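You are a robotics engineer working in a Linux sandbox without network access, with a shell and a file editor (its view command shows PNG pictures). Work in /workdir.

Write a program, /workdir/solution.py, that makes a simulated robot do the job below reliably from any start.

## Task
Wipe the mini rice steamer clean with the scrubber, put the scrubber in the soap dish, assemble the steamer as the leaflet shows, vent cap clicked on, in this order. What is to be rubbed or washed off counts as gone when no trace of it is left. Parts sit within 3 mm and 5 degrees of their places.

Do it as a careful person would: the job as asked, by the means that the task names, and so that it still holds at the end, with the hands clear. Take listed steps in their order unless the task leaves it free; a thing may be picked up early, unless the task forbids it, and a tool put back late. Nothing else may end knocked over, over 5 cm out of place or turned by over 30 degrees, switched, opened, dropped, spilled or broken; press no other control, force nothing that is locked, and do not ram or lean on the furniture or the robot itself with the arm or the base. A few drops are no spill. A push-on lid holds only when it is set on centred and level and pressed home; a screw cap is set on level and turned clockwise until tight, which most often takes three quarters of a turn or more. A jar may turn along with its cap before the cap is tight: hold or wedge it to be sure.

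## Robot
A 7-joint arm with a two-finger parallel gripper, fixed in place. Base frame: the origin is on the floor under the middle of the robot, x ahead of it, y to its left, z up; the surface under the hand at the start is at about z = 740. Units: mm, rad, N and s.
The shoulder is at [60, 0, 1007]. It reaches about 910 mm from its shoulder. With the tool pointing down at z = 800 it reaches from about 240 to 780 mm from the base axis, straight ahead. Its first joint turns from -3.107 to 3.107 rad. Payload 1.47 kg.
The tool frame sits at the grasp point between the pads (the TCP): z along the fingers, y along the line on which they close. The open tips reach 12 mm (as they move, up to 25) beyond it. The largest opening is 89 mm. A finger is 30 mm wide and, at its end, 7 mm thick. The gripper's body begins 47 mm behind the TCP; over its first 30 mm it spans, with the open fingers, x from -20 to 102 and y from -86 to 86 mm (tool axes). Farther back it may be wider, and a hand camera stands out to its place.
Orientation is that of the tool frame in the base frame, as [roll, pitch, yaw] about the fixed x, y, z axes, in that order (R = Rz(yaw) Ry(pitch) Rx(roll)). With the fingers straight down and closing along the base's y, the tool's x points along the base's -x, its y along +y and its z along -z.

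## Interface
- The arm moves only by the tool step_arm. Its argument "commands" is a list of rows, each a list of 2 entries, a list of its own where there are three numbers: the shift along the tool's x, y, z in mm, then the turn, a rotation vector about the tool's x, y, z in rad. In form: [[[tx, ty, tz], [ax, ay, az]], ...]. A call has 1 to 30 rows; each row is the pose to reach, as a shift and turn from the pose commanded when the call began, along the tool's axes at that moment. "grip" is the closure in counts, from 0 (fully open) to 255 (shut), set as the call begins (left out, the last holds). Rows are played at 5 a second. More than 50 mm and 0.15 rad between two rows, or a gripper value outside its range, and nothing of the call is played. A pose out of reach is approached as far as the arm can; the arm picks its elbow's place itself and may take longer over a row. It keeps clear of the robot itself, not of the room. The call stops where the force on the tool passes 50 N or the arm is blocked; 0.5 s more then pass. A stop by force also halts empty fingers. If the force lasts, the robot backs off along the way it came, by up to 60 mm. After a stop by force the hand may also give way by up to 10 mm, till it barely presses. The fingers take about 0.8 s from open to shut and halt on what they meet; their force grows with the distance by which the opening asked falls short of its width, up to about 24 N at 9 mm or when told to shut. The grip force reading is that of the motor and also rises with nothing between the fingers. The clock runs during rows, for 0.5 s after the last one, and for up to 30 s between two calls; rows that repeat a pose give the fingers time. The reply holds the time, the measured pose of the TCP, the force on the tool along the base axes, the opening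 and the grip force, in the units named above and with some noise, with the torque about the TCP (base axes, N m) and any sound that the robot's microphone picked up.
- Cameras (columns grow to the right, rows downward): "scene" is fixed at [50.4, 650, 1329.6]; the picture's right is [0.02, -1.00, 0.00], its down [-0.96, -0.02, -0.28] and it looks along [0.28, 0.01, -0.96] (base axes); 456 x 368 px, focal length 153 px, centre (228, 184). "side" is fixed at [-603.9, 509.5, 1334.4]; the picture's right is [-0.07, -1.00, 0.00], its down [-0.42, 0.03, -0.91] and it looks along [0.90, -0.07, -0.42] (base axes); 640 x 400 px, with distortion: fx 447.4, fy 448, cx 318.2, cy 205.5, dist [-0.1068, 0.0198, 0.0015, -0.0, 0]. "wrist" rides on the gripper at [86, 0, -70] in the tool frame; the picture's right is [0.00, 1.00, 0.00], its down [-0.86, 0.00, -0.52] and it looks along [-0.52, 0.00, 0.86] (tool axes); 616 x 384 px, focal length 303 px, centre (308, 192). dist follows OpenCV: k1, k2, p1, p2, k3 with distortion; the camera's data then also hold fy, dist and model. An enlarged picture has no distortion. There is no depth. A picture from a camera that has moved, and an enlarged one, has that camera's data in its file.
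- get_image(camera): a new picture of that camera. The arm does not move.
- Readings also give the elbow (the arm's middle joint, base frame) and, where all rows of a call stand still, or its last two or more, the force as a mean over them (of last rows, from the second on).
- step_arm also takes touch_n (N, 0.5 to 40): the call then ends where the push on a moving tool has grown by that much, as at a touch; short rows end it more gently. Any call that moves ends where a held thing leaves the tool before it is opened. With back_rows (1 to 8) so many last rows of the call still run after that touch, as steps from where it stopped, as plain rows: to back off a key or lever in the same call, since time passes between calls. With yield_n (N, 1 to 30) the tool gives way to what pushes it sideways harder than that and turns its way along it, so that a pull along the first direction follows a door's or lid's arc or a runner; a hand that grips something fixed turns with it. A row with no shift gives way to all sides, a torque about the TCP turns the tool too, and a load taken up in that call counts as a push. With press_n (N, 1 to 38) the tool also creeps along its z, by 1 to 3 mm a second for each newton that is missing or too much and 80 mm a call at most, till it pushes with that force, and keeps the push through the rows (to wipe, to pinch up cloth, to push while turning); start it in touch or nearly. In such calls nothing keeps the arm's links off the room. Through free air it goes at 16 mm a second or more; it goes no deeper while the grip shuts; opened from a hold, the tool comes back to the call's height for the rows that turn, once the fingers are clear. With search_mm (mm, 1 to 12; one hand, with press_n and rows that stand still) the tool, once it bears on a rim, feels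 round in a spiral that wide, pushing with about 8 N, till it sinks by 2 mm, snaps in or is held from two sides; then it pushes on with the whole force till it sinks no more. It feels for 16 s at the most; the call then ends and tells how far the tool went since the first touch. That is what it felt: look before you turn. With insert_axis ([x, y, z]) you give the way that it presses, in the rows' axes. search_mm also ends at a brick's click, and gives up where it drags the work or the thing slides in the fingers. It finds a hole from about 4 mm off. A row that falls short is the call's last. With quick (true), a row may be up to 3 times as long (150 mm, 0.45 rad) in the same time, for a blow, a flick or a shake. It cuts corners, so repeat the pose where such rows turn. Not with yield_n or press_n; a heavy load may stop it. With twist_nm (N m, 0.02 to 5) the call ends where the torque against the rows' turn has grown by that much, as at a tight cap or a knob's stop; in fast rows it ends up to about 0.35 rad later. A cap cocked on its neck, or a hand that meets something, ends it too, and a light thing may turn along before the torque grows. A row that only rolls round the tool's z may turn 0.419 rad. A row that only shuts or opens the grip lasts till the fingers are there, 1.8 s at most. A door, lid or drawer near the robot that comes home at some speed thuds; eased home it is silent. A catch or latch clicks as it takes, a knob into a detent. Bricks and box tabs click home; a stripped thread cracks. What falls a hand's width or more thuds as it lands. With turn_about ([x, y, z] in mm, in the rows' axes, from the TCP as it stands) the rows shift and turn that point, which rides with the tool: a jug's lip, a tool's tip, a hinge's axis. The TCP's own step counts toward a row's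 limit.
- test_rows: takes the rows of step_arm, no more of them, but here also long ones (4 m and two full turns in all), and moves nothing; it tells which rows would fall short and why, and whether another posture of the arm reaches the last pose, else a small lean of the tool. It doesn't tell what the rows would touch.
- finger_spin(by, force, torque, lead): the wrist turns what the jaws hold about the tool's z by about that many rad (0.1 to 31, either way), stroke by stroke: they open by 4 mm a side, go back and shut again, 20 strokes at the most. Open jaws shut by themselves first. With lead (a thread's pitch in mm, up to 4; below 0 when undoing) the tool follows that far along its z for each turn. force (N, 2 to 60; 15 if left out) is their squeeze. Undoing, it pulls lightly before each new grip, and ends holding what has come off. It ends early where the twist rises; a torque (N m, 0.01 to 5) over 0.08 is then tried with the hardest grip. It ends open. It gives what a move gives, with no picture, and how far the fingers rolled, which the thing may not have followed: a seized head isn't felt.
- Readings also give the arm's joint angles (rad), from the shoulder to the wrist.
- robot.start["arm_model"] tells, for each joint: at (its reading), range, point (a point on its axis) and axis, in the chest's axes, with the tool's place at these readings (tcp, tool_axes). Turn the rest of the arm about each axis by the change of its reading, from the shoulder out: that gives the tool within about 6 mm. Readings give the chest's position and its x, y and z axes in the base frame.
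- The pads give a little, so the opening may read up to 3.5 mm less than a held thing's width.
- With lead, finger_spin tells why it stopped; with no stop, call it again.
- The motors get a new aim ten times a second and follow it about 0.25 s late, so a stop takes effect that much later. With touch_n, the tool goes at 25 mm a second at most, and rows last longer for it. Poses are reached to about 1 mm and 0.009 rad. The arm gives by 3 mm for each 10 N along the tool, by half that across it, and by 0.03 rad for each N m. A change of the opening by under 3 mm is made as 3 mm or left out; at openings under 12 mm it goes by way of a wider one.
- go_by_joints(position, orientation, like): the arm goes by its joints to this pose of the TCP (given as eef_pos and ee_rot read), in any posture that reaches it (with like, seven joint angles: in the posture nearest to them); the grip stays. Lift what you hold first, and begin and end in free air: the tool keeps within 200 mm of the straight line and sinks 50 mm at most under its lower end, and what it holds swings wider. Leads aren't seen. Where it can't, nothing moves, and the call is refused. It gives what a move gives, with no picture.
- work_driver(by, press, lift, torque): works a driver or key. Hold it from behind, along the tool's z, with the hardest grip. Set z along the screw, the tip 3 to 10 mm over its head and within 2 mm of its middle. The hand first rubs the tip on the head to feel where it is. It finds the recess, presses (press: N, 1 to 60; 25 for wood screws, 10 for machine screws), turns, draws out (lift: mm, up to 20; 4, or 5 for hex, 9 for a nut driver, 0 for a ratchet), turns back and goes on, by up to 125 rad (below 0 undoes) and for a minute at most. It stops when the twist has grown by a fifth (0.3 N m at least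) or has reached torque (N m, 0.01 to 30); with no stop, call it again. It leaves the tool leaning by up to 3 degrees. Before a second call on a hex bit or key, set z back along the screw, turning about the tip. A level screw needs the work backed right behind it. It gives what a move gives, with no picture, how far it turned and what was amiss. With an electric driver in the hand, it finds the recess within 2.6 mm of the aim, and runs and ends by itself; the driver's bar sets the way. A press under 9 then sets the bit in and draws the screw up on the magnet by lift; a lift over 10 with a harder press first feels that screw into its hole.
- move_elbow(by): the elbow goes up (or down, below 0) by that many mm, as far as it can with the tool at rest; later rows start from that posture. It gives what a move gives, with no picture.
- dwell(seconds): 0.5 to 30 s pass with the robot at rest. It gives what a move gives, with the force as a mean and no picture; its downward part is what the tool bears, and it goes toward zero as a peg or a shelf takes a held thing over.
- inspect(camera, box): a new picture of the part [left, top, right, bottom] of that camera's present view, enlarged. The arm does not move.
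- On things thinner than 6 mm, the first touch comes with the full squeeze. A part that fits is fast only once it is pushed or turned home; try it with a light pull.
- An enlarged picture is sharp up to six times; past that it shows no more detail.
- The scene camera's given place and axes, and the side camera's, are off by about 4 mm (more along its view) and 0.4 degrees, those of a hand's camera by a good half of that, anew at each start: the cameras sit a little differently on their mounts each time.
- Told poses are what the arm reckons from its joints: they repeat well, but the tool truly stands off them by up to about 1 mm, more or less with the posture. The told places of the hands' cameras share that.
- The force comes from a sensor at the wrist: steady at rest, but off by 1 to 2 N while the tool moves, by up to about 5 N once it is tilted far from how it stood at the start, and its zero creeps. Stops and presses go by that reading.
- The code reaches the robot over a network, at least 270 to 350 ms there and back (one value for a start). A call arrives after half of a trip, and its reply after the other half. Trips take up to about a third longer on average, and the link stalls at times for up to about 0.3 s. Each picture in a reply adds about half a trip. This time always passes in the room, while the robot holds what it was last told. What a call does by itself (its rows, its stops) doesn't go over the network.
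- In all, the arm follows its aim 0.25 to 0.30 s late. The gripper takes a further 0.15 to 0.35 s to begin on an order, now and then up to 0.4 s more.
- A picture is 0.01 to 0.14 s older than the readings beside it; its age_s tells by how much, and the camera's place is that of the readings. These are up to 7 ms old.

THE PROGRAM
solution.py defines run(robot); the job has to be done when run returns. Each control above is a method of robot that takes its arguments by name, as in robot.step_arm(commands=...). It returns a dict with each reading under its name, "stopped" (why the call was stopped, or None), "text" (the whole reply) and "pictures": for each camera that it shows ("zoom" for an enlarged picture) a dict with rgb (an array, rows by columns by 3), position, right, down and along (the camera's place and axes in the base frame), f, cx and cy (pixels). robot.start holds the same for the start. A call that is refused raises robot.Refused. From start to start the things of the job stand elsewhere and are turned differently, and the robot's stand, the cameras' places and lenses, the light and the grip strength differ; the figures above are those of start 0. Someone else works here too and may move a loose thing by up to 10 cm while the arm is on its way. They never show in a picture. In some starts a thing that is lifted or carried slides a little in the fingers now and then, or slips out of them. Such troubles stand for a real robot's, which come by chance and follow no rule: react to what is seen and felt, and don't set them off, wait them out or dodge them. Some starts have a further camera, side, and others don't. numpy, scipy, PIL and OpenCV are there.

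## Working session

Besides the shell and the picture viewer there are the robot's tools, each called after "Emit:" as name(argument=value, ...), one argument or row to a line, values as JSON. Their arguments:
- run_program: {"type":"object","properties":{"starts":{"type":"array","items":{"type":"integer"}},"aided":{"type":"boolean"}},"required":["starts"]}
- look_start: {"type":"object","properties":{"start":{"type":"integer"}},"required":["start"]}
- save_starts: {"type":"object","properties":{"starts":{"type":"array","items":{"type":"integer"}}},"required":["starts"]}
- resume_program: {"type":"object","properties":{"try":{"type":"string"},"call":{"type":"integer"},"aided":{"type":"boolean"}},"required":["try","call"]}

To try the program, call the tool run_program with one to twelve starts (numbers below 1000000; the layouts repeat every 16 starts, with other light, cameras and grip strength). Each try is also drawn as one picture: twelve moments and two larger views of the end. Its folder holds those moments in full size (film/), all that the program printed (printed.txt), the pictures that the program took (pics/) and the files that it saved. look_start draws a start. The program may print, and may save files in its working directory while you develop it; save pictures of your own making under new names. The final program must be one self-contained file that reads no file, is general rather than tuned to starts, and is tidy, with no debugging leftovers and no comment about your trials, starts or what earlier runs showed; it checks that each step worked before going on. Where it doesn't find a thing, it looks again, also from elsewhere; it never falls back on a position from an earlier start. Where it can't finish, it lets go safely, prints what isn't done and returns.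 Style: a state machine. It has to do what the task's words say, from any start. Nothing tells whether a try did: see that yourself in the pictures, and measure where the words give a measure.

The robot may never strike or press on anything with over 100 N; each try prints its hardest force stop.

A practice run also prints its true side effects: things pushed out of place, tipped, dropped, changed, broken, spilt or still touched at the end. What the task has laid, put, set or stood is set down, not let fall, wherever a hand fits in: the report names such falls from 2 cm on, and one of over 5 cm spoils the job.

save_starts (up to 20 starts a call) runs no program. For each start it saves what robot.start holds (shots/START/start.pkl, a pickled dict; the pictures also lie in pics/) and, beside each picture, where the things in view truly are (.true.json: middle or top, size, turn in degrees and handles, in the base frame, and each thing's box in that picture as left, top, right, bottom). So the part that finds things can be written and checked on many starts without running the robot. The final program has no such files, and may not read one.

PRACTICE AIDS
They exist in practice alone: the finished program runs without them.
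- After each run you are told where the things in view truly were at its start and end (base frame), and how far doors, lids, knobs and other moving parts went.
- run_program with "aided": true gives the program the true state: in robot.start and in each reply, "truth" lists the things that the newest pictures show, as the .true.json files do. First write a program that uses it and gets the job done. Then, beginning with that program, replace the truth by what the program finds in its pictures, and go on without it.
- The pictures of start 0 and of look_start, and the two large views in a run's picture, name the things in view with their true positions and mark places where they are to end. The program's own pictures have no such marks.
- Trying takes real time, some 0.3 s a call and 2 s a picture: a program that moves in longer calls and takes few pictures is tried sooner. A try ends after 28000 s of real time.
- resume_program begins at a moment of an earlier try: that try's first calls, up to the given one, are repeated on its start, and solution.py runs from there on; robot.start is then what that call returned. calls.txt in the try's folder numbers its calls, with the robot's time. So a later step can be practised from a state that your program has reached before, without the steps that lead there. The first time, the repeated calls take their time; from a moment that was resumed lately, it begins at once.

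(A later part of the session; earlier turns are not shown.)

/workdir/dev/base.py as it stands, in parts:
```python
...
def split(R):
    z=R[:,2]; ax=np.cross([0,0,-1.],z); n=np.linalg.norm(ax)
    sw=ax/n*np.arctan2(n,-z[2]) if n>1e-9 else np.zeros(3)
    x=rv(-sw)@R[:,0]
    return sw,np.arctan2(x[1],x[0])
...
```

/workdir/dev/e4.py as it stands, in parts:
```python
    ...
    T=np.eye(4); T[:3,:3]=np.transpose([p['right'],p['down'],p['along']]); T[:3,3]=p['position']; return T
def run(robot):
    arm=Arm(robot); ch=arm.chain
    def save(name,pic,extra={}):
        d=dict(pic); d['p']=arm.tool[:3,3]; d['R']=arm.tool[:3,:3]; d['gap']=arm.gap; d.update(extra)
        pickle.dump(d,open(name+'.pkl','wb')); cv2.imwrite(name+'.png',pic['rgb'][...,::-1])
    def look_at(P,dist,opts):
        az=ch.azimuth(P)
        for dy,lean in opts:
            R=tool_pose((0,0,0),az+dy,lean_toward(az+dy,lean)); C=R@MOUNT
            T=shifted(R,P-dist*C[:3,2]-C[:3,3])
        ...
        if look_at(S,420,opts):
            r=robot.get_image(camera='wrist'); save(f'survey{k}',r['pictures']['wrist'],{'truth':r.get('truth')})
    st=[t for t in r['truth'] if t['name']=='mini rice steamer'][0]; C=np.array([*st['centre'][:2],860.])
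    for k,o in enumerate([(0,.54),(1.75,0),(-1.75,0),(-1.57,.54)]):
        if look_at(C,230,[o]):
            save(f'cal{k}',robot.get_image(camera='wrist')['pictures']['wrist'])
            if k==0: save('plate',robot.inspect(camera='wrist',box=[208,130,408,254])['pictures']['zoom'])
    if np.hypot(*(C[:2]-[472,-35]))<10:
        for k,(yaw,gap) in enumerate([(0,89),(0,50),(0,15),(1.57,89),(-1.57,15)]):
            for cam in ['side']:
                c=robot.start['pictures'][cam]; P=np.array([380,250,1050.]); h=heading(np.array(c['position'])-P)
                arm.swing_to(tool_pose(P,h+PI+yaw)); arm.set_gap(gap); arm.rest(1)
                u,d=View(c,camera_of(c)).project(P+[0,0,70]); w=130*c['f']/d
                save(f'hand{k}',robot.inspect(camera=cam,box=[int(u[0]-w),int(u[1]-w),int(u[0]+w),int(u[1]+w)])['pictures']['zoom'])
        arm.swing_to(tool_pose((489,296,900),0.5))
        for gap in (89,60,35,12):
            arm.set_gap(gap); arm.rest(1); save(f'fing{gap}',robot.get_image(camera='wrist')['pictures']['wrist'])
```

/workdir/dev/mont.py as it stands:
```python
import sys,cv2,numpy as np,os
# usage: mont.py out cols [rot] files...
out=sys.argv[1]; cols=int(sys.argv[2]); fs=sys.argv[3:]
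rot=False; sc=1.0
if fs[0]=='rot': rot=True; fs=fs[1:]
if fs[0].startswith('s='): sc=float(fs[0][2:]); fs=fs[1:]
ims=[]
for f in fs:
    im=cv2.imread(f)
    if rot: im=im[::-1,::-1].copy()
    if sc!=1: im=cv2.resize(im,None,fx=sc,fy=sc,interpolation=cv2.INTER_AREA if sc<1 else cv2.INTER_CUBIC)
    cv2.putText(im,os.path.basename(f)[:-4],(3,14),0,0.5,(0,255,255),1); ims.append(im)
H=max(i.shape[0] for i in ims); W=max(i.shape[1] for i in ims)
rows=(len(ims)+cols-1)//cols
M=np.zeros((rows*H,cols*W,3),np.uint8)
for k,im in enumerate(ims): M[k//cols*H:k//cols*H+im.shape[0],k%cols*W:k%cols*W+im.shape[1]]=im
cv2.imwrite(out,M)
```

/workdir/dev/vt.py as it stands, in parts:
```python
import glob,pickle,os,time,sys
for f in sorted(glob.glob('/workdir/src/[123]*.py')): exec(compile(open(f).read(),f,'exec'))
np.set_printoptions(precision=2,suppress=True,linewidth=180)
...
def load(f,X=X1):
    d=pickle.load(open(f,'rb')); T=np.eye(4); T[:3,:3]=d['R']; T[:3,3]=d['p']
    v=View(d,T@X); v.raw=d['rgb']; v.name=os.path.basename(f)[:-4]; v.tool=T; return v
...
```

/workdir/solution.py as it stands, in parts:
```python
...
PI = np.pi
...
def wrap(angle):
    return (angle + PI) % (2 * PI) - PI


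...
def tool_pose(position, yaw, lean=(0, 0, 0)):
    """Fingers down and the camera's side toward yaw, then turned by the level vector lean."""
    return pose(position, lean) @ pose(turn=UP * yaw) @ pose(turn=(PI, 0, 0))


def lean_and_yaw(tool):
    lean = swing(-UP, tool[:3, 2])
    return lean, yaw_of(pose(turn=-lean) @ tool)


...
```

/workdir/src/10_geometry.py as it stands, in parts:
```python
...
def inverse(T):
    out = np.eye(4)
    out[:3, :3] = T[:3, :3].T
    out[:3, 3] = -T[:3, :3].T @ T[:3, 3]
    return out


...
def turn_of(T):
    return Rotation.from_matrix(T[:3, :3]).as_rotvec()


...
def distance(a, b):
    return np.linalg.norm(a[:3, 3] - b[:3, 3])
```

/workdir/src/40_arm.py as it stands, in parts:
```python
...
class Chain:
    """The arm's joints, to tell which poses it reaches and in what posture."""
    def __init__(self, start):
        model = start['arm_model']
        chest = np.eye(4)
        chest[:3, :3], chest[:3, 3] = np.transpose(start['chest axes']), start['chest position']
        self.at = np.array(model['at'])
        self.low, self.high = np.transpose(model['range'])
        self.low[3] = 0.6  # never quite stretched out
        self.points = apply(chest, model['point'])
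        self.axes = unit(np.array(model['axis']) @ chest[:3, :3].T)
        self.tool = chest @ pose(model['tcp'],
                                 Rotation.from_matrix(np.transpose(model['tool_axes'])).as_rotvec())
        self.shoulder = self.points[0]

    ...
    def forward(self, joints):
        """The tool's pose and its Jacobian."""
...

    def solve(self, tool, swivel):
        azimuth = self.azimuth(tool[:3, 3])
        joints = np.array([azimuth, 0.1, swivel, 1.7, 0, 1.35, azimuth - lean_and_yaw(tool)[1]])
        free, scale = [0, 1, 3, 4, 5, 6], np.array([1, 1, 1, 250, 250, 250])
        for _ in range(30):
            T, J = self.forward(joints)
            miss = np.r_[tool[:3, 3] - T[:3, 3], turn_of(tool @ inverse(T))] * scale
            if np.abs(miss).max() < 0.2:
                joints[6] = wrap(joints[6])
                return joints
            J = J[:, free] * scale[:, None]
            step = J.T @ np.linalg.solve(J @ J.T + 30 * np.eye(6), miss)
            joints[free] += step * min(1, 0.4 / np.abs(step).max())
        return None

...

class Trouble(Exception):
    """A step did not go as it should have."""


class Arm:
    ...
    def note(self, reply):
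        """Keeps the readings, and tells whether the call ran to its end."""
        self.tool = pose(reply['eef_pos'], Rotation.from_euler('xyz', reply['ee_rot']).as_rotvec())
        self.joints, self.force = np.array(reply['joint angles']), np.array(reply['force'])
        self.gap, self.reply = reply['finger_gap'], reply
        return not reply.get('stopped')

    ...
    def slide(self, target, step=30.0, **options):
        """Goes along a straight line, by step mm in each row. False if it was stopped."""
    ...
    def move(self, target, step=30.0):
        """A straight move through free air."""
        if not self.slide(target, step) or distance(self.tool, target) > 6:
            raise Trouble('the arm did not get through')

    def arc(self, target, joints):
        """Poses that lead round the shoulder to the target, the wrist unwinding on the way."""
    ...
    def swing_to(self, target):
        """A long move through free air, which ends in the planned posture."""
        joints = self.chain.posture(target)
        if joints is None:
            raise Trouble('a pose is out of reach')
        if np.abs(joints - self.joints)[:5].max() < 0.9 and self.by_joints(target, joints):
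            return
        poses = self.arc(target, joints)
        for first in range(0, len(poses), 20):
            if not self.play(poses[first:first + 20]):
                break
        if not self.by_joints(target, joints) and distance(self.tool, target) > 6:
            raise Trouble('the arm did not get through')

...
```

Emit:
run_program(
  starts=[6,10,11,13],
  aided=true,
)

```text
start 6: the program crashed; ended at 55 s after 30 calls; force stops 0; side effects: none; picture: runs/008_start6/film.png
truly, at the start (base frame, mm): scrubber middle [546.0, 150.0, 809.0], turned 88.0 degrees; mini rice steamer middle [472.0, -35.0, 812.0], turned -87.0 degrees; wand dish top [280.0, -13.0, 744.0], turned -15.0 degrees; mini steamer pot middle [315.0, 207.0, 787.0], turned 88.0 degrees; steam basket middle [330.0, -398.0, 761.0], turned 85.0 degrees; sealing ring middle [519.0, -319.0, 752.0], turned 85.0 degrees; mini steamer lid middle [489.0, 296.0, 776.0], turned 26.0 degrees; steam valve middle [354.0, 345.0, 754.0], turned 88.0 degrees; drip cup middle [322.0, -233.0, 768.0], turned 52.0 degrees; paddle holder middle [275.0, 345.0, 771.0], turned -17.0 degrees; mini rice paddle middle [507.0, -459.0, 750.0], turned 33.0 degrees; vent cap middle [383.0, -283.0, 757.0], turned 85.0 degrees; soap dish middle [280.0, -13.0, 747.0], turned -15.0 degrees
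truly, at the end (base frame, mm): scrubber middle [546.0, 150.0, 809.0], turned 88.0 degrees; mini rice steamer middle [472.0, -35.0, 812.0], turned -87.0 degrees; wand dish top [280.0, -13.0, 744.0], turned -15.0 degrees; mini steamer pot middle [315.0, 207.0, 787.0], turned 88.0 degrees; steam basket middle [330.0, -398.0, 761.0], turned 85.0 degrees; sealing ring middle [519.0, -319.0, 752.0], turned 85.0 degrees; mini steamer lid middle [489.0, 296.0, 776.0], turned 26.0 degrees; steam valve middle [354.0, 345.0, 754.0], turned 88.0 degrees; drip cup middle [322.0, -233.0, 768.0], turned 52.0 degrees; paddle holder middle [275.0, 345.0, 771.0], turned -17.0 degrees; mini rice paddle middle [507.0, -459.0, 750.0], turned 33.0 degrees; vent cap middle [383.0, -283.0, 757.0], turned 85.0 degrees; dish tray middle [413.0, 258.0, 746.0], turned -92.0 degrees; soap dish middle [280.0, -13.0, 747.0], turned -15.0 degrees
[407.99783954  58.79194642 744.        ] [array([377.82780661, 303.88856505, 744.        ]), array([ 438.16787247, -186.30467221,  744.        ])]
0 0.54 [ 0.749 -0.656  0.012  2.56   0.012  0.7   -0.012] [ 351.3  278.9 1059.3]
0 0.54 [-4.540e-01 -7.300e-01 -5.000e-03  2.604e+00 -2.000e-03  7.280e-01
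  5.000e-03] [ 405.8 -171.  1059.3]
0 0.54 [ 1.660e-01 -1.031e+00  2.000e-03  2.740e+00  0.000e+00  8.950e-01
  5.000e-03] [ 372.8   52.9 1059. ]
0 0.54 [-8.000e-02 -7.030e-01 -5.000e-03  2.805e+00 -3.000e-03  5.030e-01
 -2.000e-03] [435.9 -31.6 985.6]
1.75 0 [ 0.016 -0.211 -0.017  2.208 -0.007  1.148 -1.66 ] [468.8  -1.8 986.4]
-1.75 0 [-0.216 -0.213  0.047  2.211  0.01   1.143  1.658] [463.6 -67.3 986.1]
-1.57 0.54 [ 0.269 -0.072  0.003  2.114 -0.518  1.34   2.108] [475.1   1.1 985.1]
Traceback (most recent call last):
  File "solution.py", line 699, in run
    save(f'hand{k}',robot.inspect(camera=cam,box=[int(u[0]-w),int(u[1]-w),int(u[0]+w),int(u[1]+w)])['pictures']['zoom'])
                    ~~~~~~~~~~~~~^^^^^^^^^^^^^^^^^^^^^^^^^^^^^^^^^^^^^^^^^^^^^^^^^^^^^^^^^^^^^^^^^^
Refused: -1 is not a number from 0 to 400

start 10: the program ran to its end; ended at 34 s after 23 calls; force stops 0; side effects: none; picture: runs/008_start10/film.png
truly, at the start (base frame, mm): scrubber middle [276.0, 641.0, 809.0], turned 135.0 degrees; mini rice steamer middle [339.0, 454.0, 812.0], turned 44.0 degrees; wand dish top [227.0, 297.0, 744.0], turned 121.0 degrees; mini steamer pot middle [78.0, 509.0, 787.0], turned 135.0 degrees; steam basket middle [510.0, 72.0, 761.0], turned 135.0 degrees; sealing ring middle [571.0, 268.0, 752.0], turned 135.0 degrees; mini steamer lid middle [130.0, 697.0, 776.0], turned 73.0 degrees; steam valve middle [2.0, 631.0, 754.0], turned 135.0 degrees; drip cup middle [391.0, 288.0, 764.0], turned 135.0 degrees; paddle holder middle [-51.0, 573.0, 771.0], turned 30.0 degrees; mini rice paddle middle [670.0, 169.0, 750.0], turned 84.0 degrees; vent cap middle [456.0, 188.0, 757.0], turned 135.0 degrees; soap dish middle [227.0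, 297.0, 747.0], turned 121.0 degrees
truly, at the end (base frame, mm): scrubber middle [276.0, 641.0, 809.0], turned 135.0 degrees; mini rice steamer middle [339.0, 454.0, 812.0], turned 44.0 degrees; wand dish top [227.0, 297.0, 744.0], turned 121.0 degrees; mini steamer pot middle [78.0, 509.0, 787.0], turned 135.0 degrees; steam basket middle [510.0, 72.0, 761.0], turned 135.0 degrees; sealing ring middle [571.0, 268.0, 752.0], turned 135.0 degrees; mini steamer lid middle [130.0, 697.0, 776.0], turned 73.0 degrees; steam valve middle [2.0, 631.0, 754.0], turned 135.0 degrees; drip cup middle [391.0, 288.0, 764.0], turned 135.0 degrees; paddle holder middle [-51.0, 573.0, 771.0], turned 30.0 degrees; mini rice paddle middle [670.0, 169.0, 750.0], turned 84.0 degrees; vent cap middle [456.0, 188.0, 757.0], turned 135.0 degrees; soap dish middle [227.0, 297.0, 747.0], turned 121.0 degrees; dish tray middle [106.0, 615.0, 746.0], turned -45.0 degrees; leaflet middle [668.0, 560.0, 873.0], turned -25.0 degrees; dish tray middle [540.0, 181.0, 746.0], turned -45.0 degrees
[343.09666215 418.71545647 744.        ] [array([549.01336325, 213.9569919 , 744.        ]), array([137.17996104, 623.47392105, 744.        ])]
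0 0.54 [ 0.426 -0.307 -0.012  2.302 -0.003  0.606  0.005] [ 515.8  199.7 1059.3]
0 0.54 [ 0.92   0.017  0.532  1.969 -0.019  0.623  0.016] [ 132.7  588.3 1059.2]
0 0.54 [ 0.953 -0.405  0.021  2.384  0.016  0.625 -0.016] [ 323.1  389.  1059.3]
0 0.54 [ 0.965 -0.227  0.056  2.449  0.021  0.382 -0.01 ] [320.1 422.8 985.6]
1.75 0 [ 1.021  0.185  0.066  1.759 -0.014  1.201 -1.674] [307.8 465.9 985.8]
-1.75 0 [ 1.018  0.182 -0.066  1.763  0.014  1.197  1.676] [363.5 432.  986.6]
-1.57 0.54 [ 1.297  0.302  0.009  1.658 -0.529  1.379  2.011] [307.9 472.9 985.2]

start 11: the program ran to its end; ended at 37 s after 23 calls; force stops 0; side effects: none; picture: runs/008_start11/film.png
truly, at the start (base frame, mm): scrubber middle [276.0, 641.0, 809.0], turned 135.0 degrees; mini rice steamer middle [341.0, 451.0, 812.0], turned -43.0 degrees; wand dish top [197.0, 342.0, 744.0], turned 125.0 degrees; mini steamer pot middle [78.0, 509.0, 787.0], turned 135.0 degrees; steam basket middle [508.0, 49.0, 761.0], turned -116.0 degrees; sealing ring middle [566.0, 271.0, 752.0], turned 135.0 degrees; mini steamer lid middle [130.0, 697.0, 776.0], turned 73.0 degrees; steam valve middle [2.0, 631.0, 754.0], turned 135.0 degrees; drip cup middle [298.0, 226.0, 764.0], turned -142.0 degrees; paddle holder middle [-51.0, 573.0, 771.0], turned 30.0 degrees; mini rice paddle middle [666.0, 172.0, 750.0], turned 84.0 degrees; vent cap middle [382.0, 128.0, 757.0], turned 40.0 degrees
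truly, at the end (base frame, mm): scrubber middle [276.0, 641.0, 809.0], turned 135.0 degrees; mini rice steamer middle [341.0, 451.0, 812.0], turned -43.0 degrees; wand dish top [197.0, 342.0, 744.0], turned 125.0 degrees; mini steamer pot middle [78.0, 509.0, 787.0], turned 135.0 degrees; steam basket middle [508.0, 49.0, 761.0], turned -116.0 degrees; sealing ring middle [566.0, 271.0, 752.0], turned 135.0 degrees; mini steamer lid middle [130.0, 697.0, 776.0], turned 73.0 degrees; steam valve middle [2.0, 631.0, 754.0], turned 135.0 degrees; drip cup middle [298.0, 226.0, 764.0], turned -142.0 degrees; paddle holder middle [-51.0, 573.0, 771.0], turned 30.0 degrees; mini rice paddle middle [666.0, 172.0, 750.0], turned 84.0 degrees; vent cap middle [382.0, 128.0, 757.0], turned 40.0 degrees; soap dish middle [197.0, 342.0, 747.0], turned 125.0 degrees; dish tray middle [106.0, 615.0, 746.0], turned -45.0 degrees; leaflet middle [537.0, 712.0, 873.0], turned -42.0 degrees; dish tray middle [536.0, 183.0, 746.0], turned -45.0 degrees
[280.37533007 407.88857916 744.        ] [array([ 59.45681852, 618.56218946, 744.        ]), array([501.29384162, 197.21496887, 744.        ])]
0 0.54 [ 1.515 -0.021  0.056  2.012  0.003  0.611 -0.007] [  59.7  582.9 1059.4]
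0 0.54 [ 0.412 -0.489  0.009  2.45   0.003  0.639  0.003] [ 468.2  182.9 1059.1]
0 0.54 [ 1.058 -0.564  0.016  2.506  0.017  0.656 -0.014] [ 262.9  376.4 1058.8]
0 0.54 [ 1.009 -0.23   0.005  2.45   0.003  0.384 -0.003] [321.8 420.4 985.5]
1.75 0 [ 1.061  0.18   0.016  1.766 -0.002  1.197 -1.686] [310.6 463.  985.9]
-1.75 0 [ 0.958  0.18  -0.007  1.765 -0.002  1.201  1.686] [365.7 428.6 986. ]
-1.57 0.54 [ 1.239  0.295  0.07   1.665 -0.545  1.384  2.021] [309.7 470.  985.8]

start 13: the program crashed; ended at 7 s after 3 calls; force stops 0; side effects: none; picture: runs/008_start13/film.png
truly, at the start (base frame, mm): scrubber middle [382.0, 535.0, 809.0], turned 135.0 degrees; mini rice steamer middle [463.0, 339.0, 812.0], turned -55.0 degrees; wand dish top [316.0, 214.0, 744.0], turned 156.0 degrees; mini steamer pot middle [184.0, 403.0, 787.0], turned 135.0 degrees; steam basket middle [635.0, -48.0, 761.0], turned 137.0 degrees; sealing ring middle [688.0, 149.0, 752.0], turned 137.0 degrees; mini steamer lid middle [236.0, 591.0, 776.0], turned 73.0 degrees; steam valve middle [108.0, 525.0, 754.0], turned 135.0 degrees; drip cup middle [435.0, 108.0, 764.0], turned -100.0 degrees; paddle holder middle [55.0, 467.0, 771.0], turned 30.0 degrees; mini rice paddle middle [791.0, 54.0, 750.0], turned 86.0 degrees; vent cap middle [516.0, 12.0, 757.0], turned -50.0 degrees
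truly, at the end (base frame, mm): scrubber middle [382.0, 535.0, 809.0], turned 135.0 degrees; mini rice steamer middle [463.0, 339.0, 812.0], turned -55.0 degrees; wand dish top [316.0, 214.0, 744.0], turned 156.0 degrees; mini steamer pot middle [184.0, 403.0, 787.0], turned 135.0 degrees; steam basket middle [635.0, -48.0, 761.0], turned 137.0 degrees; sealing ring middle [688.0, 149.0, 752.0], turned 137.0 degrees; mini steamer lid middle [236.0, 591.0, 776.0], turned 73.0 degrees; steam valve middle [108.0, 525.0, 754.0], turned 135.0 degrees; drip cup middle [435.0, 108.0, 764.0], turned -100.0 degrees; paddle holder middle [55.0, 467.0, 771.0], turned 30.0 degrees; mini rice paddle middle [791.0, 54.0, 750.0], turned 86.0 degrees; vent cap middle [516.0, 12.0, 757.0], turned -50.0 degrees; soap dish middle [316.0, 214.0, 747.0], turned 156.0 degrees
[389.22184591 316.8224871  744.        ] [array([177.45552436, 521.39955619, 744.        ]), array([600.98816746, 112.24541801, 744.        ])]
Traceback (most recent call last):
  File "solution.py", line 686, in run
    if look_at(S,420,opts):
       ~~~~~~~^^^^^^^^^^^^
  File "solution.py", line 676, in look_at
    arm.swing_to(T); arm.rest(); print(dy,lean,arm.joints,arm.tool[:3,3]); return True
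    ~~~~~~~~~~~~^^^
  File "solution.py", line 653, in swing_to
    if not self.play(poses[first:first + 20]):
           ~~~~~~~~~^^^^^^^^^^^^^^^^^^^^^^^^^
  File "solution.py", line 593, in play
    return self.note(self.robot.step_arm(commands=rows, **options))
                     ~~~~~~~~~~~~~~~~~~~^^^^^^^^^^^^^^^^^^^^^^^^^^
Refused: row 1 steps farther than a row can; nothing moved
```

```bash
cd /workdir; cat runs/008_start13/calls.txt | cut -c1-400; cat runs/008_start6/calls.txt | cut -c1-200 | head -8; ls runs/008_start6
```

```text
1 4.7 s step_arm
2 6.2 s step_arm
1 5.1 s step_arm
2 10.0 s step_arm
3 11.9 s step_arm
4 16.9 s go_by_joints
5 18.2 s dwell
6 18.5 s get_image
7 23.4 s step_arm
8 24.9 s go_by_joints
cal0.pkl
cal0.png
cal1.pkl
cal1.png
cal2.pkl
cal2.png
cal3.pkl
cal3.png
calls.txt
film
film.png
pics
plate.pkl
plate.png
printed.txt
solution.py
survey0.pkl
survey0.png
survey1.pkl
survey1.png
survey2.pkl
survey2.png
```

```bash
cd /workdir; python - <<'E'
s=open('src/40_arm.py').read()
s=s.replace("""        return self.note(self.robot.step_arm(commands=rows, **options))
""","""        return self.note(self.robot.step_arm(commands=rows, **options)) and self.is_at(poses[-1])

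    def is_at(self, target):
        return distance(self.tool, target) < 8 and angle_between(self.tool, target) < 0.04
""")
s=s.replace("if not self.slide(target, step) or distance(self.tool, target) > 6:","if not self.slide(target, step):")
s=s.replace("and distance(self.tool, target) > 6:","and not self.is_at(target):")
open('src/40_arm.py','w').write(s)
s=open('dev/e4.py').read()
s=s.replace("box=[int(u[0]-w),int(u[1]-w),","box=[int(u[0]-w),max(0,int(u[1]-w)),").replace("P=np.array([380,250,1050.])","P=np.array([380,330,950.])")
s=s.replace("def run(robot):","def run(robot):\n    robot=Logged(robot)")
open('dev/e4.py','w').write(s)
E
cat >> src/10_geometry.py <<'E'
def angle_between(a, b):
    return np.linalg.norm(turn_of(inverse(a) @ b))


E
cat > dev/logged.py <<'E'
np.set_printoptions(precision=2,suppress=True,linewidth=200)
LOG=open('log.txt','w',buffering=1)
def log(*a): print(*a,file=LOG)
class Logged:
    def __init__(s,r): s._r=r; s.start=r.start; s.Refused=r.Refused; s.n=0; s.truth={}; s.pics=0
    def __getattr__(s,name):
        f=getattr(s._r,name)
        def call(**k):
            o={a:(len(b) if a=='commands' else b) for a,b in k.items() if a not in('position','orientation','like')}
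            try: r=f(**k)
            except s.Refused as e: log('  REFUSED',name,o,e,k.get('position'),k.get('like')); raise
            s.n+=1
            for t in r.get('truth') or []: s.truth[t['name']]=t
            if 'eef_pos' in r:
                extra=[l for l in r['text'].split('\n') if l.split(':')[0] not in ('time','eef_pos','ee_rot','force','torque','finger_gap','grip_force','joint angles','elbow','chest position','chest axes') and l.strip()]
                log('  %d %.0fs'%(s.n,r['time']),name,o,r['eef_pos'],'F',r['force'],'gap',r['finger_gap'],'gf',r['grip_force'],('q %s'%np.array(r['joint angles']) if name=='go_by_joints' or r['stopped'] else ''),'STOP' if r['stopped'] else '',' | '.join(extra)[:330])
            else: log('  %d'%s.n,name,o)
            return r
        return call
E
cat src/*.py dev/logged.py dev/e4.py > solution.py; python -c "import solution"
```

```text
(no output)
```

Emit:
run_program(
  starts=[6,13],
  aided=true,
)

```text
start 6: the program crashed; ended at 75 s after 42 calls; force stops 0; side effects: none; picture: runs/009_start6/film.png
truly, at the start (base frame, mm): scrubber middle [546.0, 150.0, 809.0], turned 88.0 degrees; mini rice steamer middle [472.0, -35.0, 812.0], turned -87.0 degrees; wand dish top [280.0, -13.0, 744.0], turned -15.0 degrees; mini steamer pot middle [315.0, 207.0, 787.0], turned 88.0 degrees; steam basket middle [330.0, -398.0, 761.0], turned 85.0 degrees; sealing ring middle [519.0, -319.0, 752.0], turned 85.0 degrees; mini steamer lid middle [489.0, 296.0, 776.0], turned 26.0 degrees; steam valve middle [354.0, 345.0, 754.0], turned 88.0 degrees; drip cup middle [322.0, -233.0, 768.0], turned 52.0 degrees; paddle holder middle [275.0, 345.0, 771.0], turned -17.0 degrees; mini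 rice paddle middle [507.0, -459.0, 750.0], turned 33.0 degrees; vent cap middle [383.0, -283.0, 757.0], turned 85.0 degrees; soap dish middle [280.0, -13.0, 747.0], turned -15.0 degrees
truly, at the end (base frame, mm): scrubber middle [546.0, 150.0, 809.0], turned 88.0 degrees; mini rice steamer middle [472.0, -35.0, 812.0], turned -87.0 degrees; wand dish top [280.0, -13.0, 744.0], turned -15.0 degrees; mini steamer pot middle [315.0, 207.0, 787.0], turned 88.0 degrees; steam basket middle [330.0, -398.0, 761.0], turned 85.0 degrees; sealing ring middle [519.0, -319.0, 752.0], turned 85.0 degrees; mini steamer lid middle [489.0, 296.0, 776.0], turned 26.0 degrees; steam valve middle [354.0, 345.0, 754.0], turned 88.0 degrees; drip cup middle [322.0, -233.0, 768.0], turned 52.0 degrees; paddle holder middle [275.0, 345.0, 771.0], turned -17.0 degrees; mini rice paddle middle [507.0, -459.0, 750.0], turned 33.0 degrees; vent cap middle [383.0, -283.0, 757.0], turned 85.0 degrees; dish tray middle [413.0, 258.0, 746.0], turned -92.0 degrees; checked tea towel middle [559.0, 595.0, 761.0], its own corners [[548.0, 599.0, 741.0], [632.0, 661.0, 741.0], [516.0, 684.0, 741.0], [539.0, 428.0, 741.0]], 29% lying open; soap dish middle [280.0, -13.0, 747.0], turned -15.0 degrees
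[408.    58.79 744.  ] [array([377.83, 303.89, 744.  ]), array([ 438.17, -186.3 ,  744.  ])]
0 0.54 [ 0.75 -0.66  0.01  2.56  0.01  0.7  -0.01] [ 351.3  278.9 1059.3]
0 0.54 [-0.45 -0.73 -0.01  2.6  -0.    0.73  0.01] [ 405.8 -171.  1059.3]
0 0.54 [ 0.17 -1.03  0.    2.74  0.    0.89  0.  ] [ 372.4   53.2 1058.7]
0 0.54 [-0.08 -0.7  -0.    2.81 -0.    0.5  -0.  ] [435.5 -31.9 985.2]
1.75 0 [ 0.01 -0.22 -0.02  2.21 -0.    1.14 -1.67] [468.6  -1.9 986. ]
-1.75 0 [-0.22 -0.22  0.05  2.22  0.01  1.14  1.66] [463.  -66.9 986. ]
-1.57 0.54 [ 0.2  -0.07  0.07  2.11 -0.51  1.33  2.1 ] [475.3   1.4 985.1]
Traceback (most recent call last):
  File "solution.py", line 724, in run
    arm.swing_to(tool_pose(P,h+PI+yaw)); arm.set_gap(gap); arm.rest(1)
    ~~~~~~~~~~~~^^^^^^^^^^^^^^^^^^^^^^^
  File "solution.py", line 655, in swing_to
    raise Trouble('a pose is out of reach')
<run_path>.Trouble: a pose is out of reach

start 13: the program ran to its end; ended at 43 s after 25 calls; force stops 0; side effects: none; picture: runs/009_start13/film.png
truly, at the start (base frame, mm): scrubber middle [382.0, 535.0, 809.0], turned 135.0 degrees; mini rice steamer middle [463.0, 339.0, 812.0], turned -55.0 degrees; wand dish top [316.0, 214.0, 744.0], turned 156.0 degrees; mini steamer pot middle [184.0, 403.0, 787.0], turned 135.0 degrees; steam basket middle [635.0, -48.0, 761.0], turned 137.0 degrees; sealing ring middle [688.0, 149.0, 752.0], turned 137.0 degrees; mini steamer lid middle [236.0, 591.0, 776.0], turned 73.0 degrees; steam valve middle [108.0, 525.0, 754.0], turned 135.0 degrees; drip cup middle [435.0, 108.0, 764.0], turned -100.0 degrees; paddle holder middle [55.0, 467.0, 771.0], turned 30.0 degrees; mini rice paddle middle [791.0, 54.0, 750.0], turned 86.0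 degrees; vent cap middle [516.0, 12.0, 757.0], turned -50.0 degrees
truly, at the end (base frame, mm): scrubber middle [382.0, 535.0, 809.0], turned 135.0 degrees; mini rice steamer middle [463.0, 339.0, 812.0], turned -55.0 degrees; wand dish top [316.0, 214.0, 744.0], turned 156.0 degrees; mini steamer pot middle [184.0, 403.0, 787.0], turned 135.0 degrees; steam basket middle [635.0, -48.0, 761.0], turned 137.0 degrees; sealing ring middle [688.0, 149.0, 752.0], turned 137.0 degrees; mini steamer lid middle [236.0, 591.0, 776.0], turned 73.0 degrees; steam valve middle [108.0, 525.0, 754.0], turned 135.0 degrees; drip cup middle [435.0, 108.0, 764.0], turned -100.0 degrees; paddle holder middle [55.0, 467.0, 771.0], turned 30.0 degrees; mini rice paddle middle [791.0, 54.0, 750.0], turned 86.0 degrees; vent cap middle [516.0, 12.0, 757.0], turned -50.0 degrees; soap dish middle [316.0, 214.0, 747.0], turned 156.0 degrees; dish tray middle [212.0, 509.0, 746.0], turned -45.0 degrees; leaflet middle [740.0, 596.0, 873.0], turned -54.0 degrees; dish tray middle [661.0, 61.0, 746.0], turned -43.0 degrees
[389.22 316.82 744.  ] [array([177.46, 521.4 , 744.  ]), array([600.99, 112.25, 744.  ])]
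0 0.54 [ 1.37 -0.3  -0.02  2.3  -0.01  0.61  0.  ] [ 170.   486.5 1059.5]
0 0.54 [ 0.21 -0.24 -0.    2.24 -0.01  0.6   0.01] [ 566.3  105.2 1059.6]
0 0.54 [ 0.75 -0.59  0.01  2.52  0.02  0.67 -0.01] [ 363.4  292.1 1059.2]
0 0.54 [ 0.7  -0.25 -0.    2.47  0.01  0.38 -0.01] [435.1 315.7 985.3]
1.75 0 [ 0.78  0.16 -0.02  1.79  0.    1.19 -1.69] [437.6 359.5 986.2]
-1.75 0 [ 0.68  0.16 -0.04  1.79  0.01  1.19  1.68] [479.1 310.3 985.8]
-1.57 0.54 [ 0.95  0.28  0.04  1.68 -0.53  1.38  2.02] [439.6 366.8 985.5]
```

```bash
cd /workdir; head -8 runs/009_start13/log.txt; head -6 runs/009_start6/log.txt; grep -c . runs/009_start6/log.txt; grep REFUSED runs/009_start6/log.txt; python dev/mont.py v/a.png 3 s=0.85 runs/009_start6/hand*.png runs/009_start6/fing*.png
```

```text
  1 5s step_arm {'commands': 20} [430.8, 158.6, 1141.7] F [0.3, -0.6, 0.3] gap 88.7 gf 0.0   joints allow a turn about the tool's z of: [0.698, 0.0]
  2 6s step_arm {'commands': 20} [424.7, 188.1, 1134.2] F [0.1, -0.8, 0.5] gap 88.7 gf 0.0   out of reach, approached as far as the arm can: row 3 (row 3: the arm would meet the robot's body; short by 8.0 mm and 0.052 rad) | joints allow a turn about the tool's z of: [0.0, 0.0]
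  3 10s go_by_joints {} [168.9, 486.3, 1058.3] F [0.6, -1.2, 0.5] gap 88.7 gf 0.0 q [ 1.37 -0.3  -0.02  2.3  -0.01  0.61  0.01]  
  4 12s dwell {'seconds': 0.5} [170.0, 486.5, 1059.5] F [0.5, -1.2, 0.8] gap 88.7 gf 0.1   mean force: [0.58, -1.23, 0.69]
  5 get_image {'camera': 'wrist'}
  6 17s step_arm {'commands': 18} [564.9, 103.8, 1058.5] F [0.0, -1.2, -0.1] gap 88.7 gf 0.0   joints allow a turn about the tool's z of: [3.142, -3.84]
  7 18s go_by_joints {} [566.3, 105.2, 1059.4] F [-0.5, -1.7, -0.2] gap 88.7 gf 0.1 q [ 0.21 -0.24 -0.    2.24 -0.01  0.6   0.01]  
  8 20s dwell {'seconds': 0.5} [566.3, 105.2, 1059.6] F [-0.4, -1.7, -0.1] gap 88.7 gf 0.0   mean force: [-0.44, -1.79, -0.12]
  1 5s step_arm {'commands': 20} [396.4, 135.5, 1109.6] F [-0.2, -0.1, -0.4] gap 89.0 gf 0.0   joints allow a turn about the tool's z of: [2.443, 0.0]
  2 10s step_arm {'commands': 20} [366.2, 251.4, 1069.4] F [0.0, -0.4, -0.5] gap 89.0 gf 0.1   joints allow a turn about the tool's z of: [3.665, 0.0]
  3 12s step_arm {'commands': 5} [351.3, 279.8, 1059.9] F [0.4, 0.1, -0.4] gap 89.0 gf 0.1   joints allow a turn about the tool's z of: [4.014, -1.222]
  4 17s go_by_joints {} [351.2, 279.0, 1059.1] F [0.2, 0.1, -0.6] gap 89.0 gf 0.0 q [ 0.75 -0.66  0.01  2.56  0.01  0.7  -0.01]  
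  5 18s dwell {'seconds': 0.5} [351.3, 278.9, 1059.3] F [0.4, 0.0, -0.6] gap 89.0 gf 0.1   mean force: [0.26, -0.02, -0.48]
  6 get_image {'camera': 'wrist'}
42[ WARN:0@0.038] global loadsave.cpp:275 findDecoder imread_('runs/009_start6/fing*.png'): can't open/read file: check file path/integrity
Traceback (most recent call last):
  File "/workdir/dev/mont.py", line 11, in <module>
    if sc!=1: im=cv2.resize(im,None,fx=sc,fy=sc,interpolation=cv2.INTER_AREA if sc<1 else cv2.INTER_CUBIC)
                 ~~~~~~~~~~^^^^^^^^^^^^^^^^^^^^^^^^^^^^^^^^^^^^^^^^^^^^^^^^^^^^^^^^^^^^^^^^^^^^^^^^^^^^^^^
cv2.error: OpenCV(4.12.0) /io/opencv/modules/imgproc/src/resize.cpp:4208: error: (-215:Assertion failed) !ssize.empty() in function 'resize'
```

View /workdir/v/a.png

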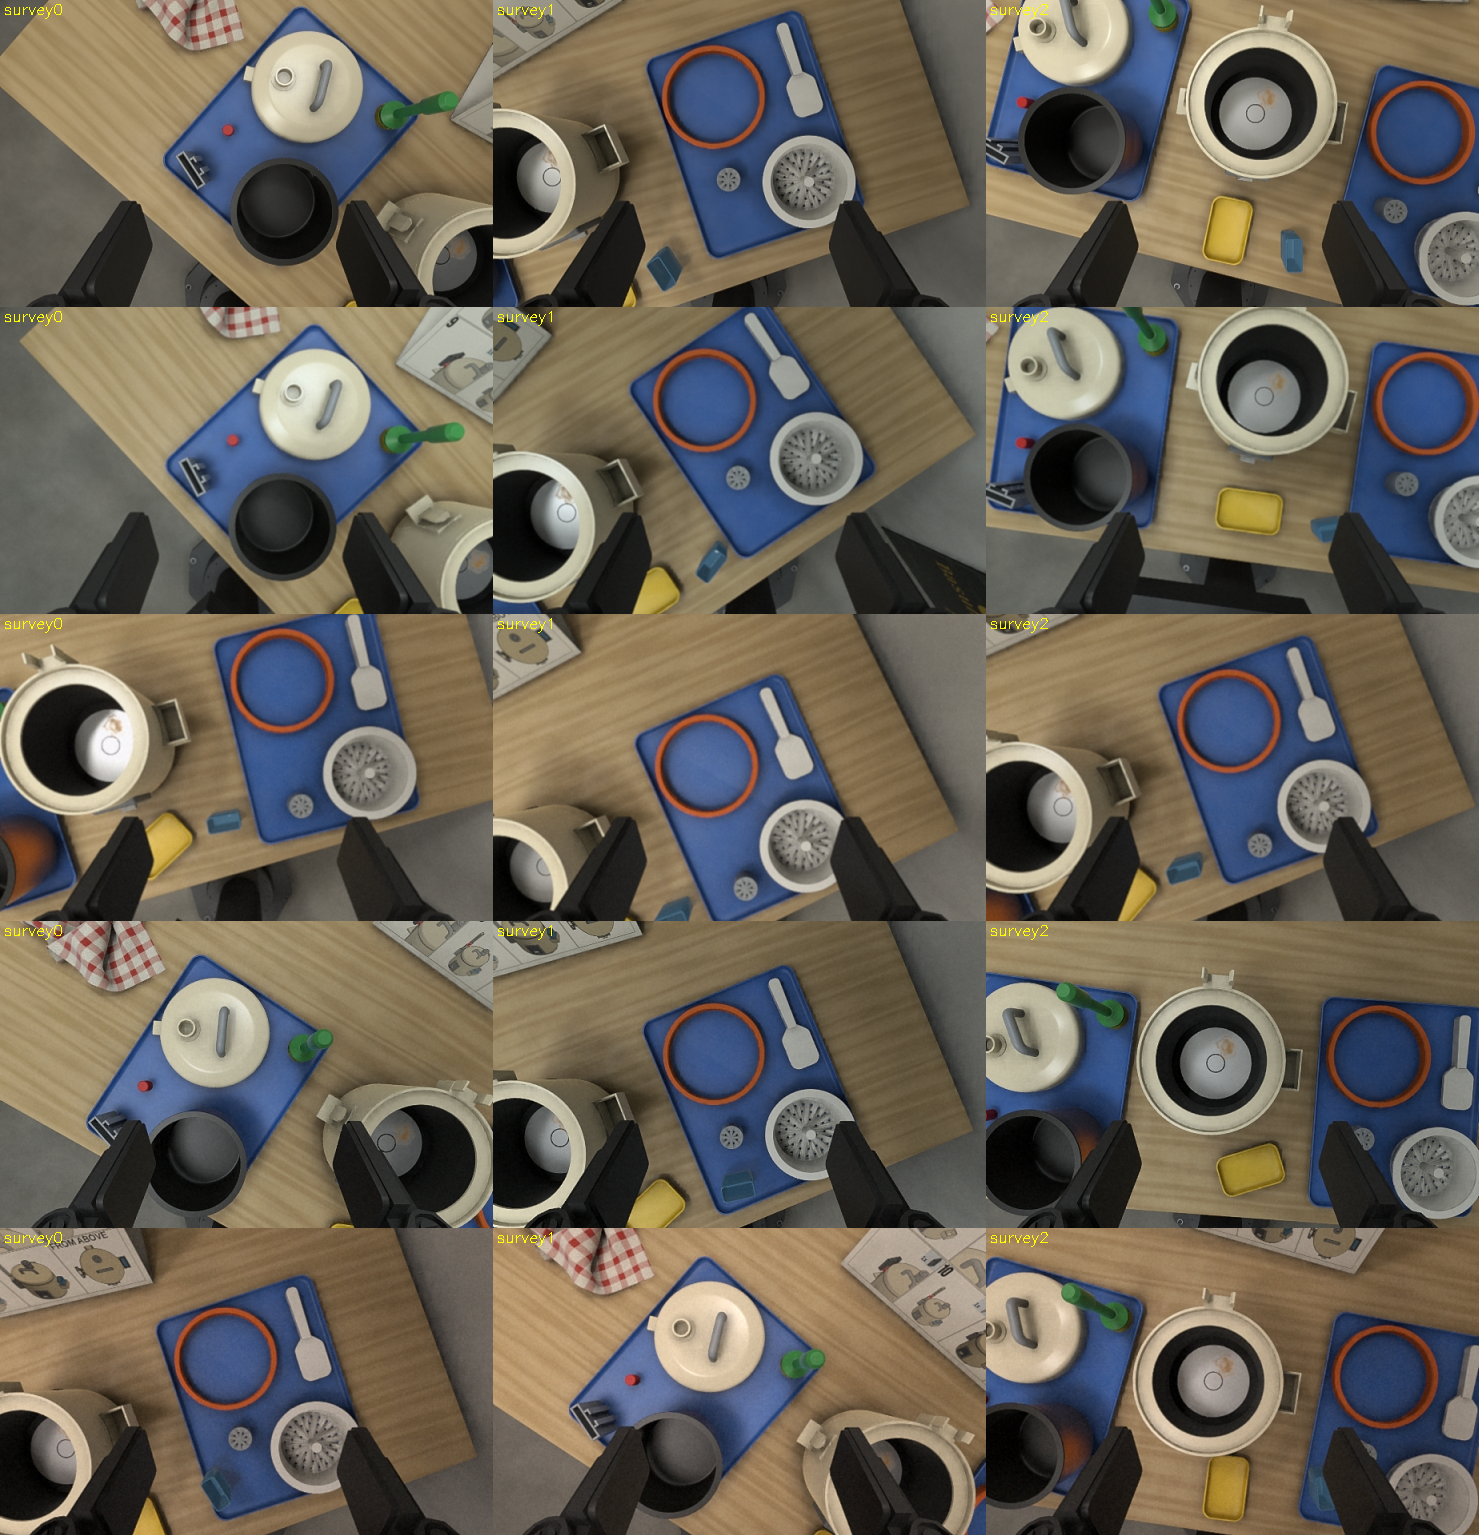

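```bash
cd /workdir; python - <<'E'
s=open('src/40_arm.py').read()
a=s.index('    def solve'); b=s.index('class Trouble')
s=s[:a]+'''    def solve(self, tool, joints, fixed):
        """Joint angles for a pose, from a first guess of which one joint stays as it is."""
        joints, free = np.array(joints, float), np.arange(7) != fixed
        scale = np.array([1, 1, 1, 250, 250, 250])
        for _ in range(40):
            T, J = self.forward(joints)
            miss = np.r_[tool[:3, 3] - T[:3, 3], turn_of(tool @ inverse(T))] * scale
            if np.abs(miss).max() < 0.3:
                return np.r_[joints[:6], wrap(joints[6])]
            J = J[:, free] * scale[:, None]
            step = J.T @ np.linalg.solve(J @ J.T + 10 * np.eye(6), miss)
            joints[free] += step * min(1, 0.4 / np.abs(step).max())
        return None

    def posture(self, tool, margin=0.0):
        """Joint angles for a pose, the elbow as upright as the wrist's range allows, or None."""
        azimuth = self.azimuth(tool[:3, 3])
        joints = self.solve(tool, [azimuth, 0.1, 0, 1.7, 0, 1.35, azimuth - lean_and_yaw(tool)[1]], 2)
        limit = self.high[6] - 0.12
        if joints is not None and abs(joints[6]) > limit:
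            joints = self.solve(tool, np.r_[joints[:6], np.sign(joints[6]) * limit], 6)
        if joints is None or np.minimum(joints - self.low, self.high - joints).min() < margin:
            return None
        return joints


'''+s[b:]
s=s.replace("self.low[3] = 0.6  # never quite stretched out","self.low[3], self.low[5] = 0.6, -0.3  # never stretched out, the wrist never bent back")
s=s.replace("""        poses = self.arc(target, joints)
""","""        if abs(self.joints[2]) > 0.4:
            self.note(self.robot.move_elbow(by=150))
        poses = self.arc(target, joints)
""")
open('src/40_arm.py','w').write(s)
s=open('dev/e4.py').read()
s=s.replace("[(0,89),(0,50),(0,15),(1.57,89),(-1.57,15)]","[(-1.57,15)]")
open('dev/e4.py','w').write(s)
E
sed -i 's/src\/\[123\]\*/src\/[1-9]*/' dev/vt.py
cat > /tmp/t.py <<'E'
exec(open('/workdir/dev/vt.py').read())
ch=Chain(pickle.load(open('/workdir/shots/1/start.pkl','rb')))
for r in (250,350,450,500,530,600,680):
  for z in (790,900,1000):
    t=time.time(); q=ch.posture(tool_pose((60+r,0,z),PI)); print(r,z,q,round(time.time()-t,3))
E
python /tmp/t.py; cat src/*.py dev/logged.py dev/e4.py > solution.py
```

```text
250 790 [-0.31 -0.4   0.4   3.01  0.31  0.53  2.93] 0.002
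250 900 [-0.31 -0.77  0.31  2.85  0.25  1.05  2.93] 0.005
250 1000 [-0.34 -0.85  0.25  2.6   0.19  1.37  2.93] 0.002
350 790 [-1.34 -0.14  1.38  2.67  0.28  0.51  2.93] 0.003
350 900 [-0.6  -0.38  0.58  2.56  0.26  0.92  2.93] 0.002
350 1000 [-0.55 -0.49  0.47  2.35  0.23  1.24  2.93] 0.002
450 790 [ 0.61  0.29 -0.6   2.31  0.28  0.61  2.93] 0.002
450 900 [ 1.46  0.22 -1.51  2.22  0.27  0.93  2.93] 0.002
450 1000 [-1.3  -0.26  1.19  2.03  0.26  1.22  2.93] 0.002
500 790 [ 0.46  0.41 -0.47  2.11  0.29  0.68  2.93] 0.002
500 900 [ 0.9   0.29 -0.96  2.02  0.29  0.97  2.93] 0.002
500 1000 [ 1.2   0.27 -1.33  1.84  0.28  1.24  2.93] 0.002
530 790 [ 0.41  0.49 -0.43  1.99  0.3   0.73  2.93] 0.002
530 900 [ 0.7   0.36 -0.78  1.9   0.3   1.    2.93] 0.002
530 1000 [ 0.9   0.33 -1.05  1.71  0.29  1.27  2.93] 0.002
600 790 [ 0.34  0.69 -0.41  1.65  0.34  0.87  2.93] 0.002
600 900 [ 0.46  0.57 -0.59  1.56  0.34  1.12  2.93] 0.002
600 1000 [ 0.52  0.54 -0.73  1.35  0.36  1.39  2.93] 0.002
680 790 [ 0.28  1.   -0.48  1.13  0.45  1.11  2.93] 0.002
680 900 [ 0.31  0.92 -0.63  0.98  0.5   1.37  2.93] 0.002
680 1000 None 0.007
```

Emit:
run_program(
  starts=[6],
  aided=true,
)

```text
start 6: the program ran to its end; ended at 89 s after 48 calls; force stops 0; side effects: none; picture: runs/010_start6/film.png
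truly, at the start (base frame, mm): scrubber middle [546.0, 150.0, 809.0], turned 88.0 degrees; mini rice steamer middle [472.0, -35.0, 812.0], turned -87.0 degrees; wand dish top [280.0, -13.0, 744.0], turned -15.0 degrees; mini steamer pot middle [315.0, 207.0, 787.0], turned 88.0 degrees; steam basket middle [330.0, -398.0, 761.0], turned 85.0 degrees; sealing ring middle [519.0, -319.0, 752.0], turned 85.0 degrees; mini steamer lid middle [489.0, 296.0, 776.0], turned 26.0 degrees; steam valve middle [354.0, 345.0, 754.0], turned 88.0 degrees; drip cup middle [322.0, -233.0, 768.0], turned 52.0 degrees; paddle holder middle [275.0, 345.0, 771.0], turned -17.0 degrees; mini rice paddle middle [507.0, -459.0, 750.0], turned 33.0 degrees; vent cap middle [383.0, -283.0, 757.0], turned 85.0 degrees; soap dish middle [280.0, -13.0, 747.0], turned -15.0 degrees
truly, at the end (base frame, mm): scrubber middle [546.0, 150.0, 809.0], turned 88.0 degrees; mini rice steamer middle [472.0, -35.0, 812.0], turned -87.0 degrees; wand dish top [280.0, -13.0, 744.0], turned -15.0 degrees; mini steamer pot middle [315.0, 207.0, 787.0], turned 88.0 degrees; steam basket middle [330.0, -398.0, 761.0], turned 85.0 degrees; sealing ring middle [519.0, -319.0, 752.0], turned 85.0 degrees; mini steamer lid middle [489.0, 296.0, 776.0], turned 26.0 degrees; steam valve middle [354.0, 345.0, 754.0], turned 88.0 degrees; drip cup middle [322.0, -233.0, 768.0], turned 52.0 degrees; paddle holder middle [275.0, 345.0, 771.0], turned -17.0 degrees; mini rice paddle middle [507.0, -459.0, 750.0], turned 33.0 degrees; vent cap middle [383.0, -283.0, 757.0], turned 85.0 degrees; dish tray middle [413.0, 258.0, 746.0], turned -92.0 degrees; checked tea towel middle [559.0, 595.0, 761.0], its own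 corners [[548.0, 599.0, 741.0], [632.0, 661.0, 741.0], [516.0, 684.0, 741.0], [539.0, 428.0, 741.0]], 29% lying open; soap dish middle [280.0, -13.0, 747.0], turned -15.0 degrees; leaflet middle [779.0, -21.0, 873.0], turned -79.0 degrees
[408.    58.79 744.  ] [array([377.83, 303.89, 744.  ]), array([ 438.17, -186.3 ,  744.  ])]
0 0.54 [ 0.75 -0.65  0.01  2.56  0.02  0.7  -0.02] [ 352.2  279.3 1059.1]
0 0.54 [-0.46 -0.73  0.    2.61  0.    0.73 -0.  ] [ 405.9 -170.2 1059.2]
0 0.54 [ 0.16 -1.03  0.01  2.74  0.    0.9   0.01] [ 372.5   53.2 1059.4]
0 0.54 [-0.08 -0.7  -0.    2.81 -0.01  0.5   0.  ] [435.8 -32.3 985.5]
1.75 0 [ 0.02 -0.21 -0.02  2.21 -0.01  1.14 -1.66] [468.7  -2.1 986.2]
-1.75 0 [-0.21 -0.22  0.04  2.22  0.01  1.14  1.66] [462.9 -67.1 985.9]
-1.57 0.54 [ 0.27 -0.07  0.    2.11 -0.52  1.34  2.11] [475.3   1.4 985.3]
```

```bash
cd /workdir; rm v/a.png; head -6 runs/010_start6/log.txt; python dev/mont.py v/a.png 3 s=0.85 runs/009_start6/hand*.png runs/010_start6/hand0.png runs/010_start6/fing*.png
```

```text
  1 2s move_elbow {'by': 150} [388.8, 26.2, 1150.8] F [-0.1, -0.1, -0.4] gap 89.0 gf 0.0   out of reach, approached as far as the arm can: row 1
  2 7s step_arm {'commands': 20} [396.0, 136.3, 1109.9] F [-0.1, 0.1, -0.5] gap 89.0 gf 0.1   joints allow a turn about the tool's z of: [1.396, -5.934]
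  3 12s step_arm {'commands': 20} [366.1, 250.4, 1070.3] F [-0.2, -0.2, 0.0] gap 89.0 gf 0.1   joints allow a turn about the tool's z of: [2.967, -4.189]
  4 14s step_arm {'commands': 5} [351.8, 279.7, 1058.5] F [0.0, 0.4, -0.4] gap 89.0 gf 0.2   joints allow a turn about the tool's z of: [3.142, -3.84]
  5 15s go_by_joints {} [352.1, 279.2, 1059.0] F [0.3, -0.1, -0.4] gap 89.0 gf 0.0 q [ 0.75 -0.65  0.01  2.56  0.02  0.7  -0.02]  
  6 16s dwell {'seconds': 0.5} [352.2, 279.3, 1059.1] F [0.3, -0.2, -0.3] gap 89.0 gf 0.1   mean force: [0.19, -0.04, -0.34]
```

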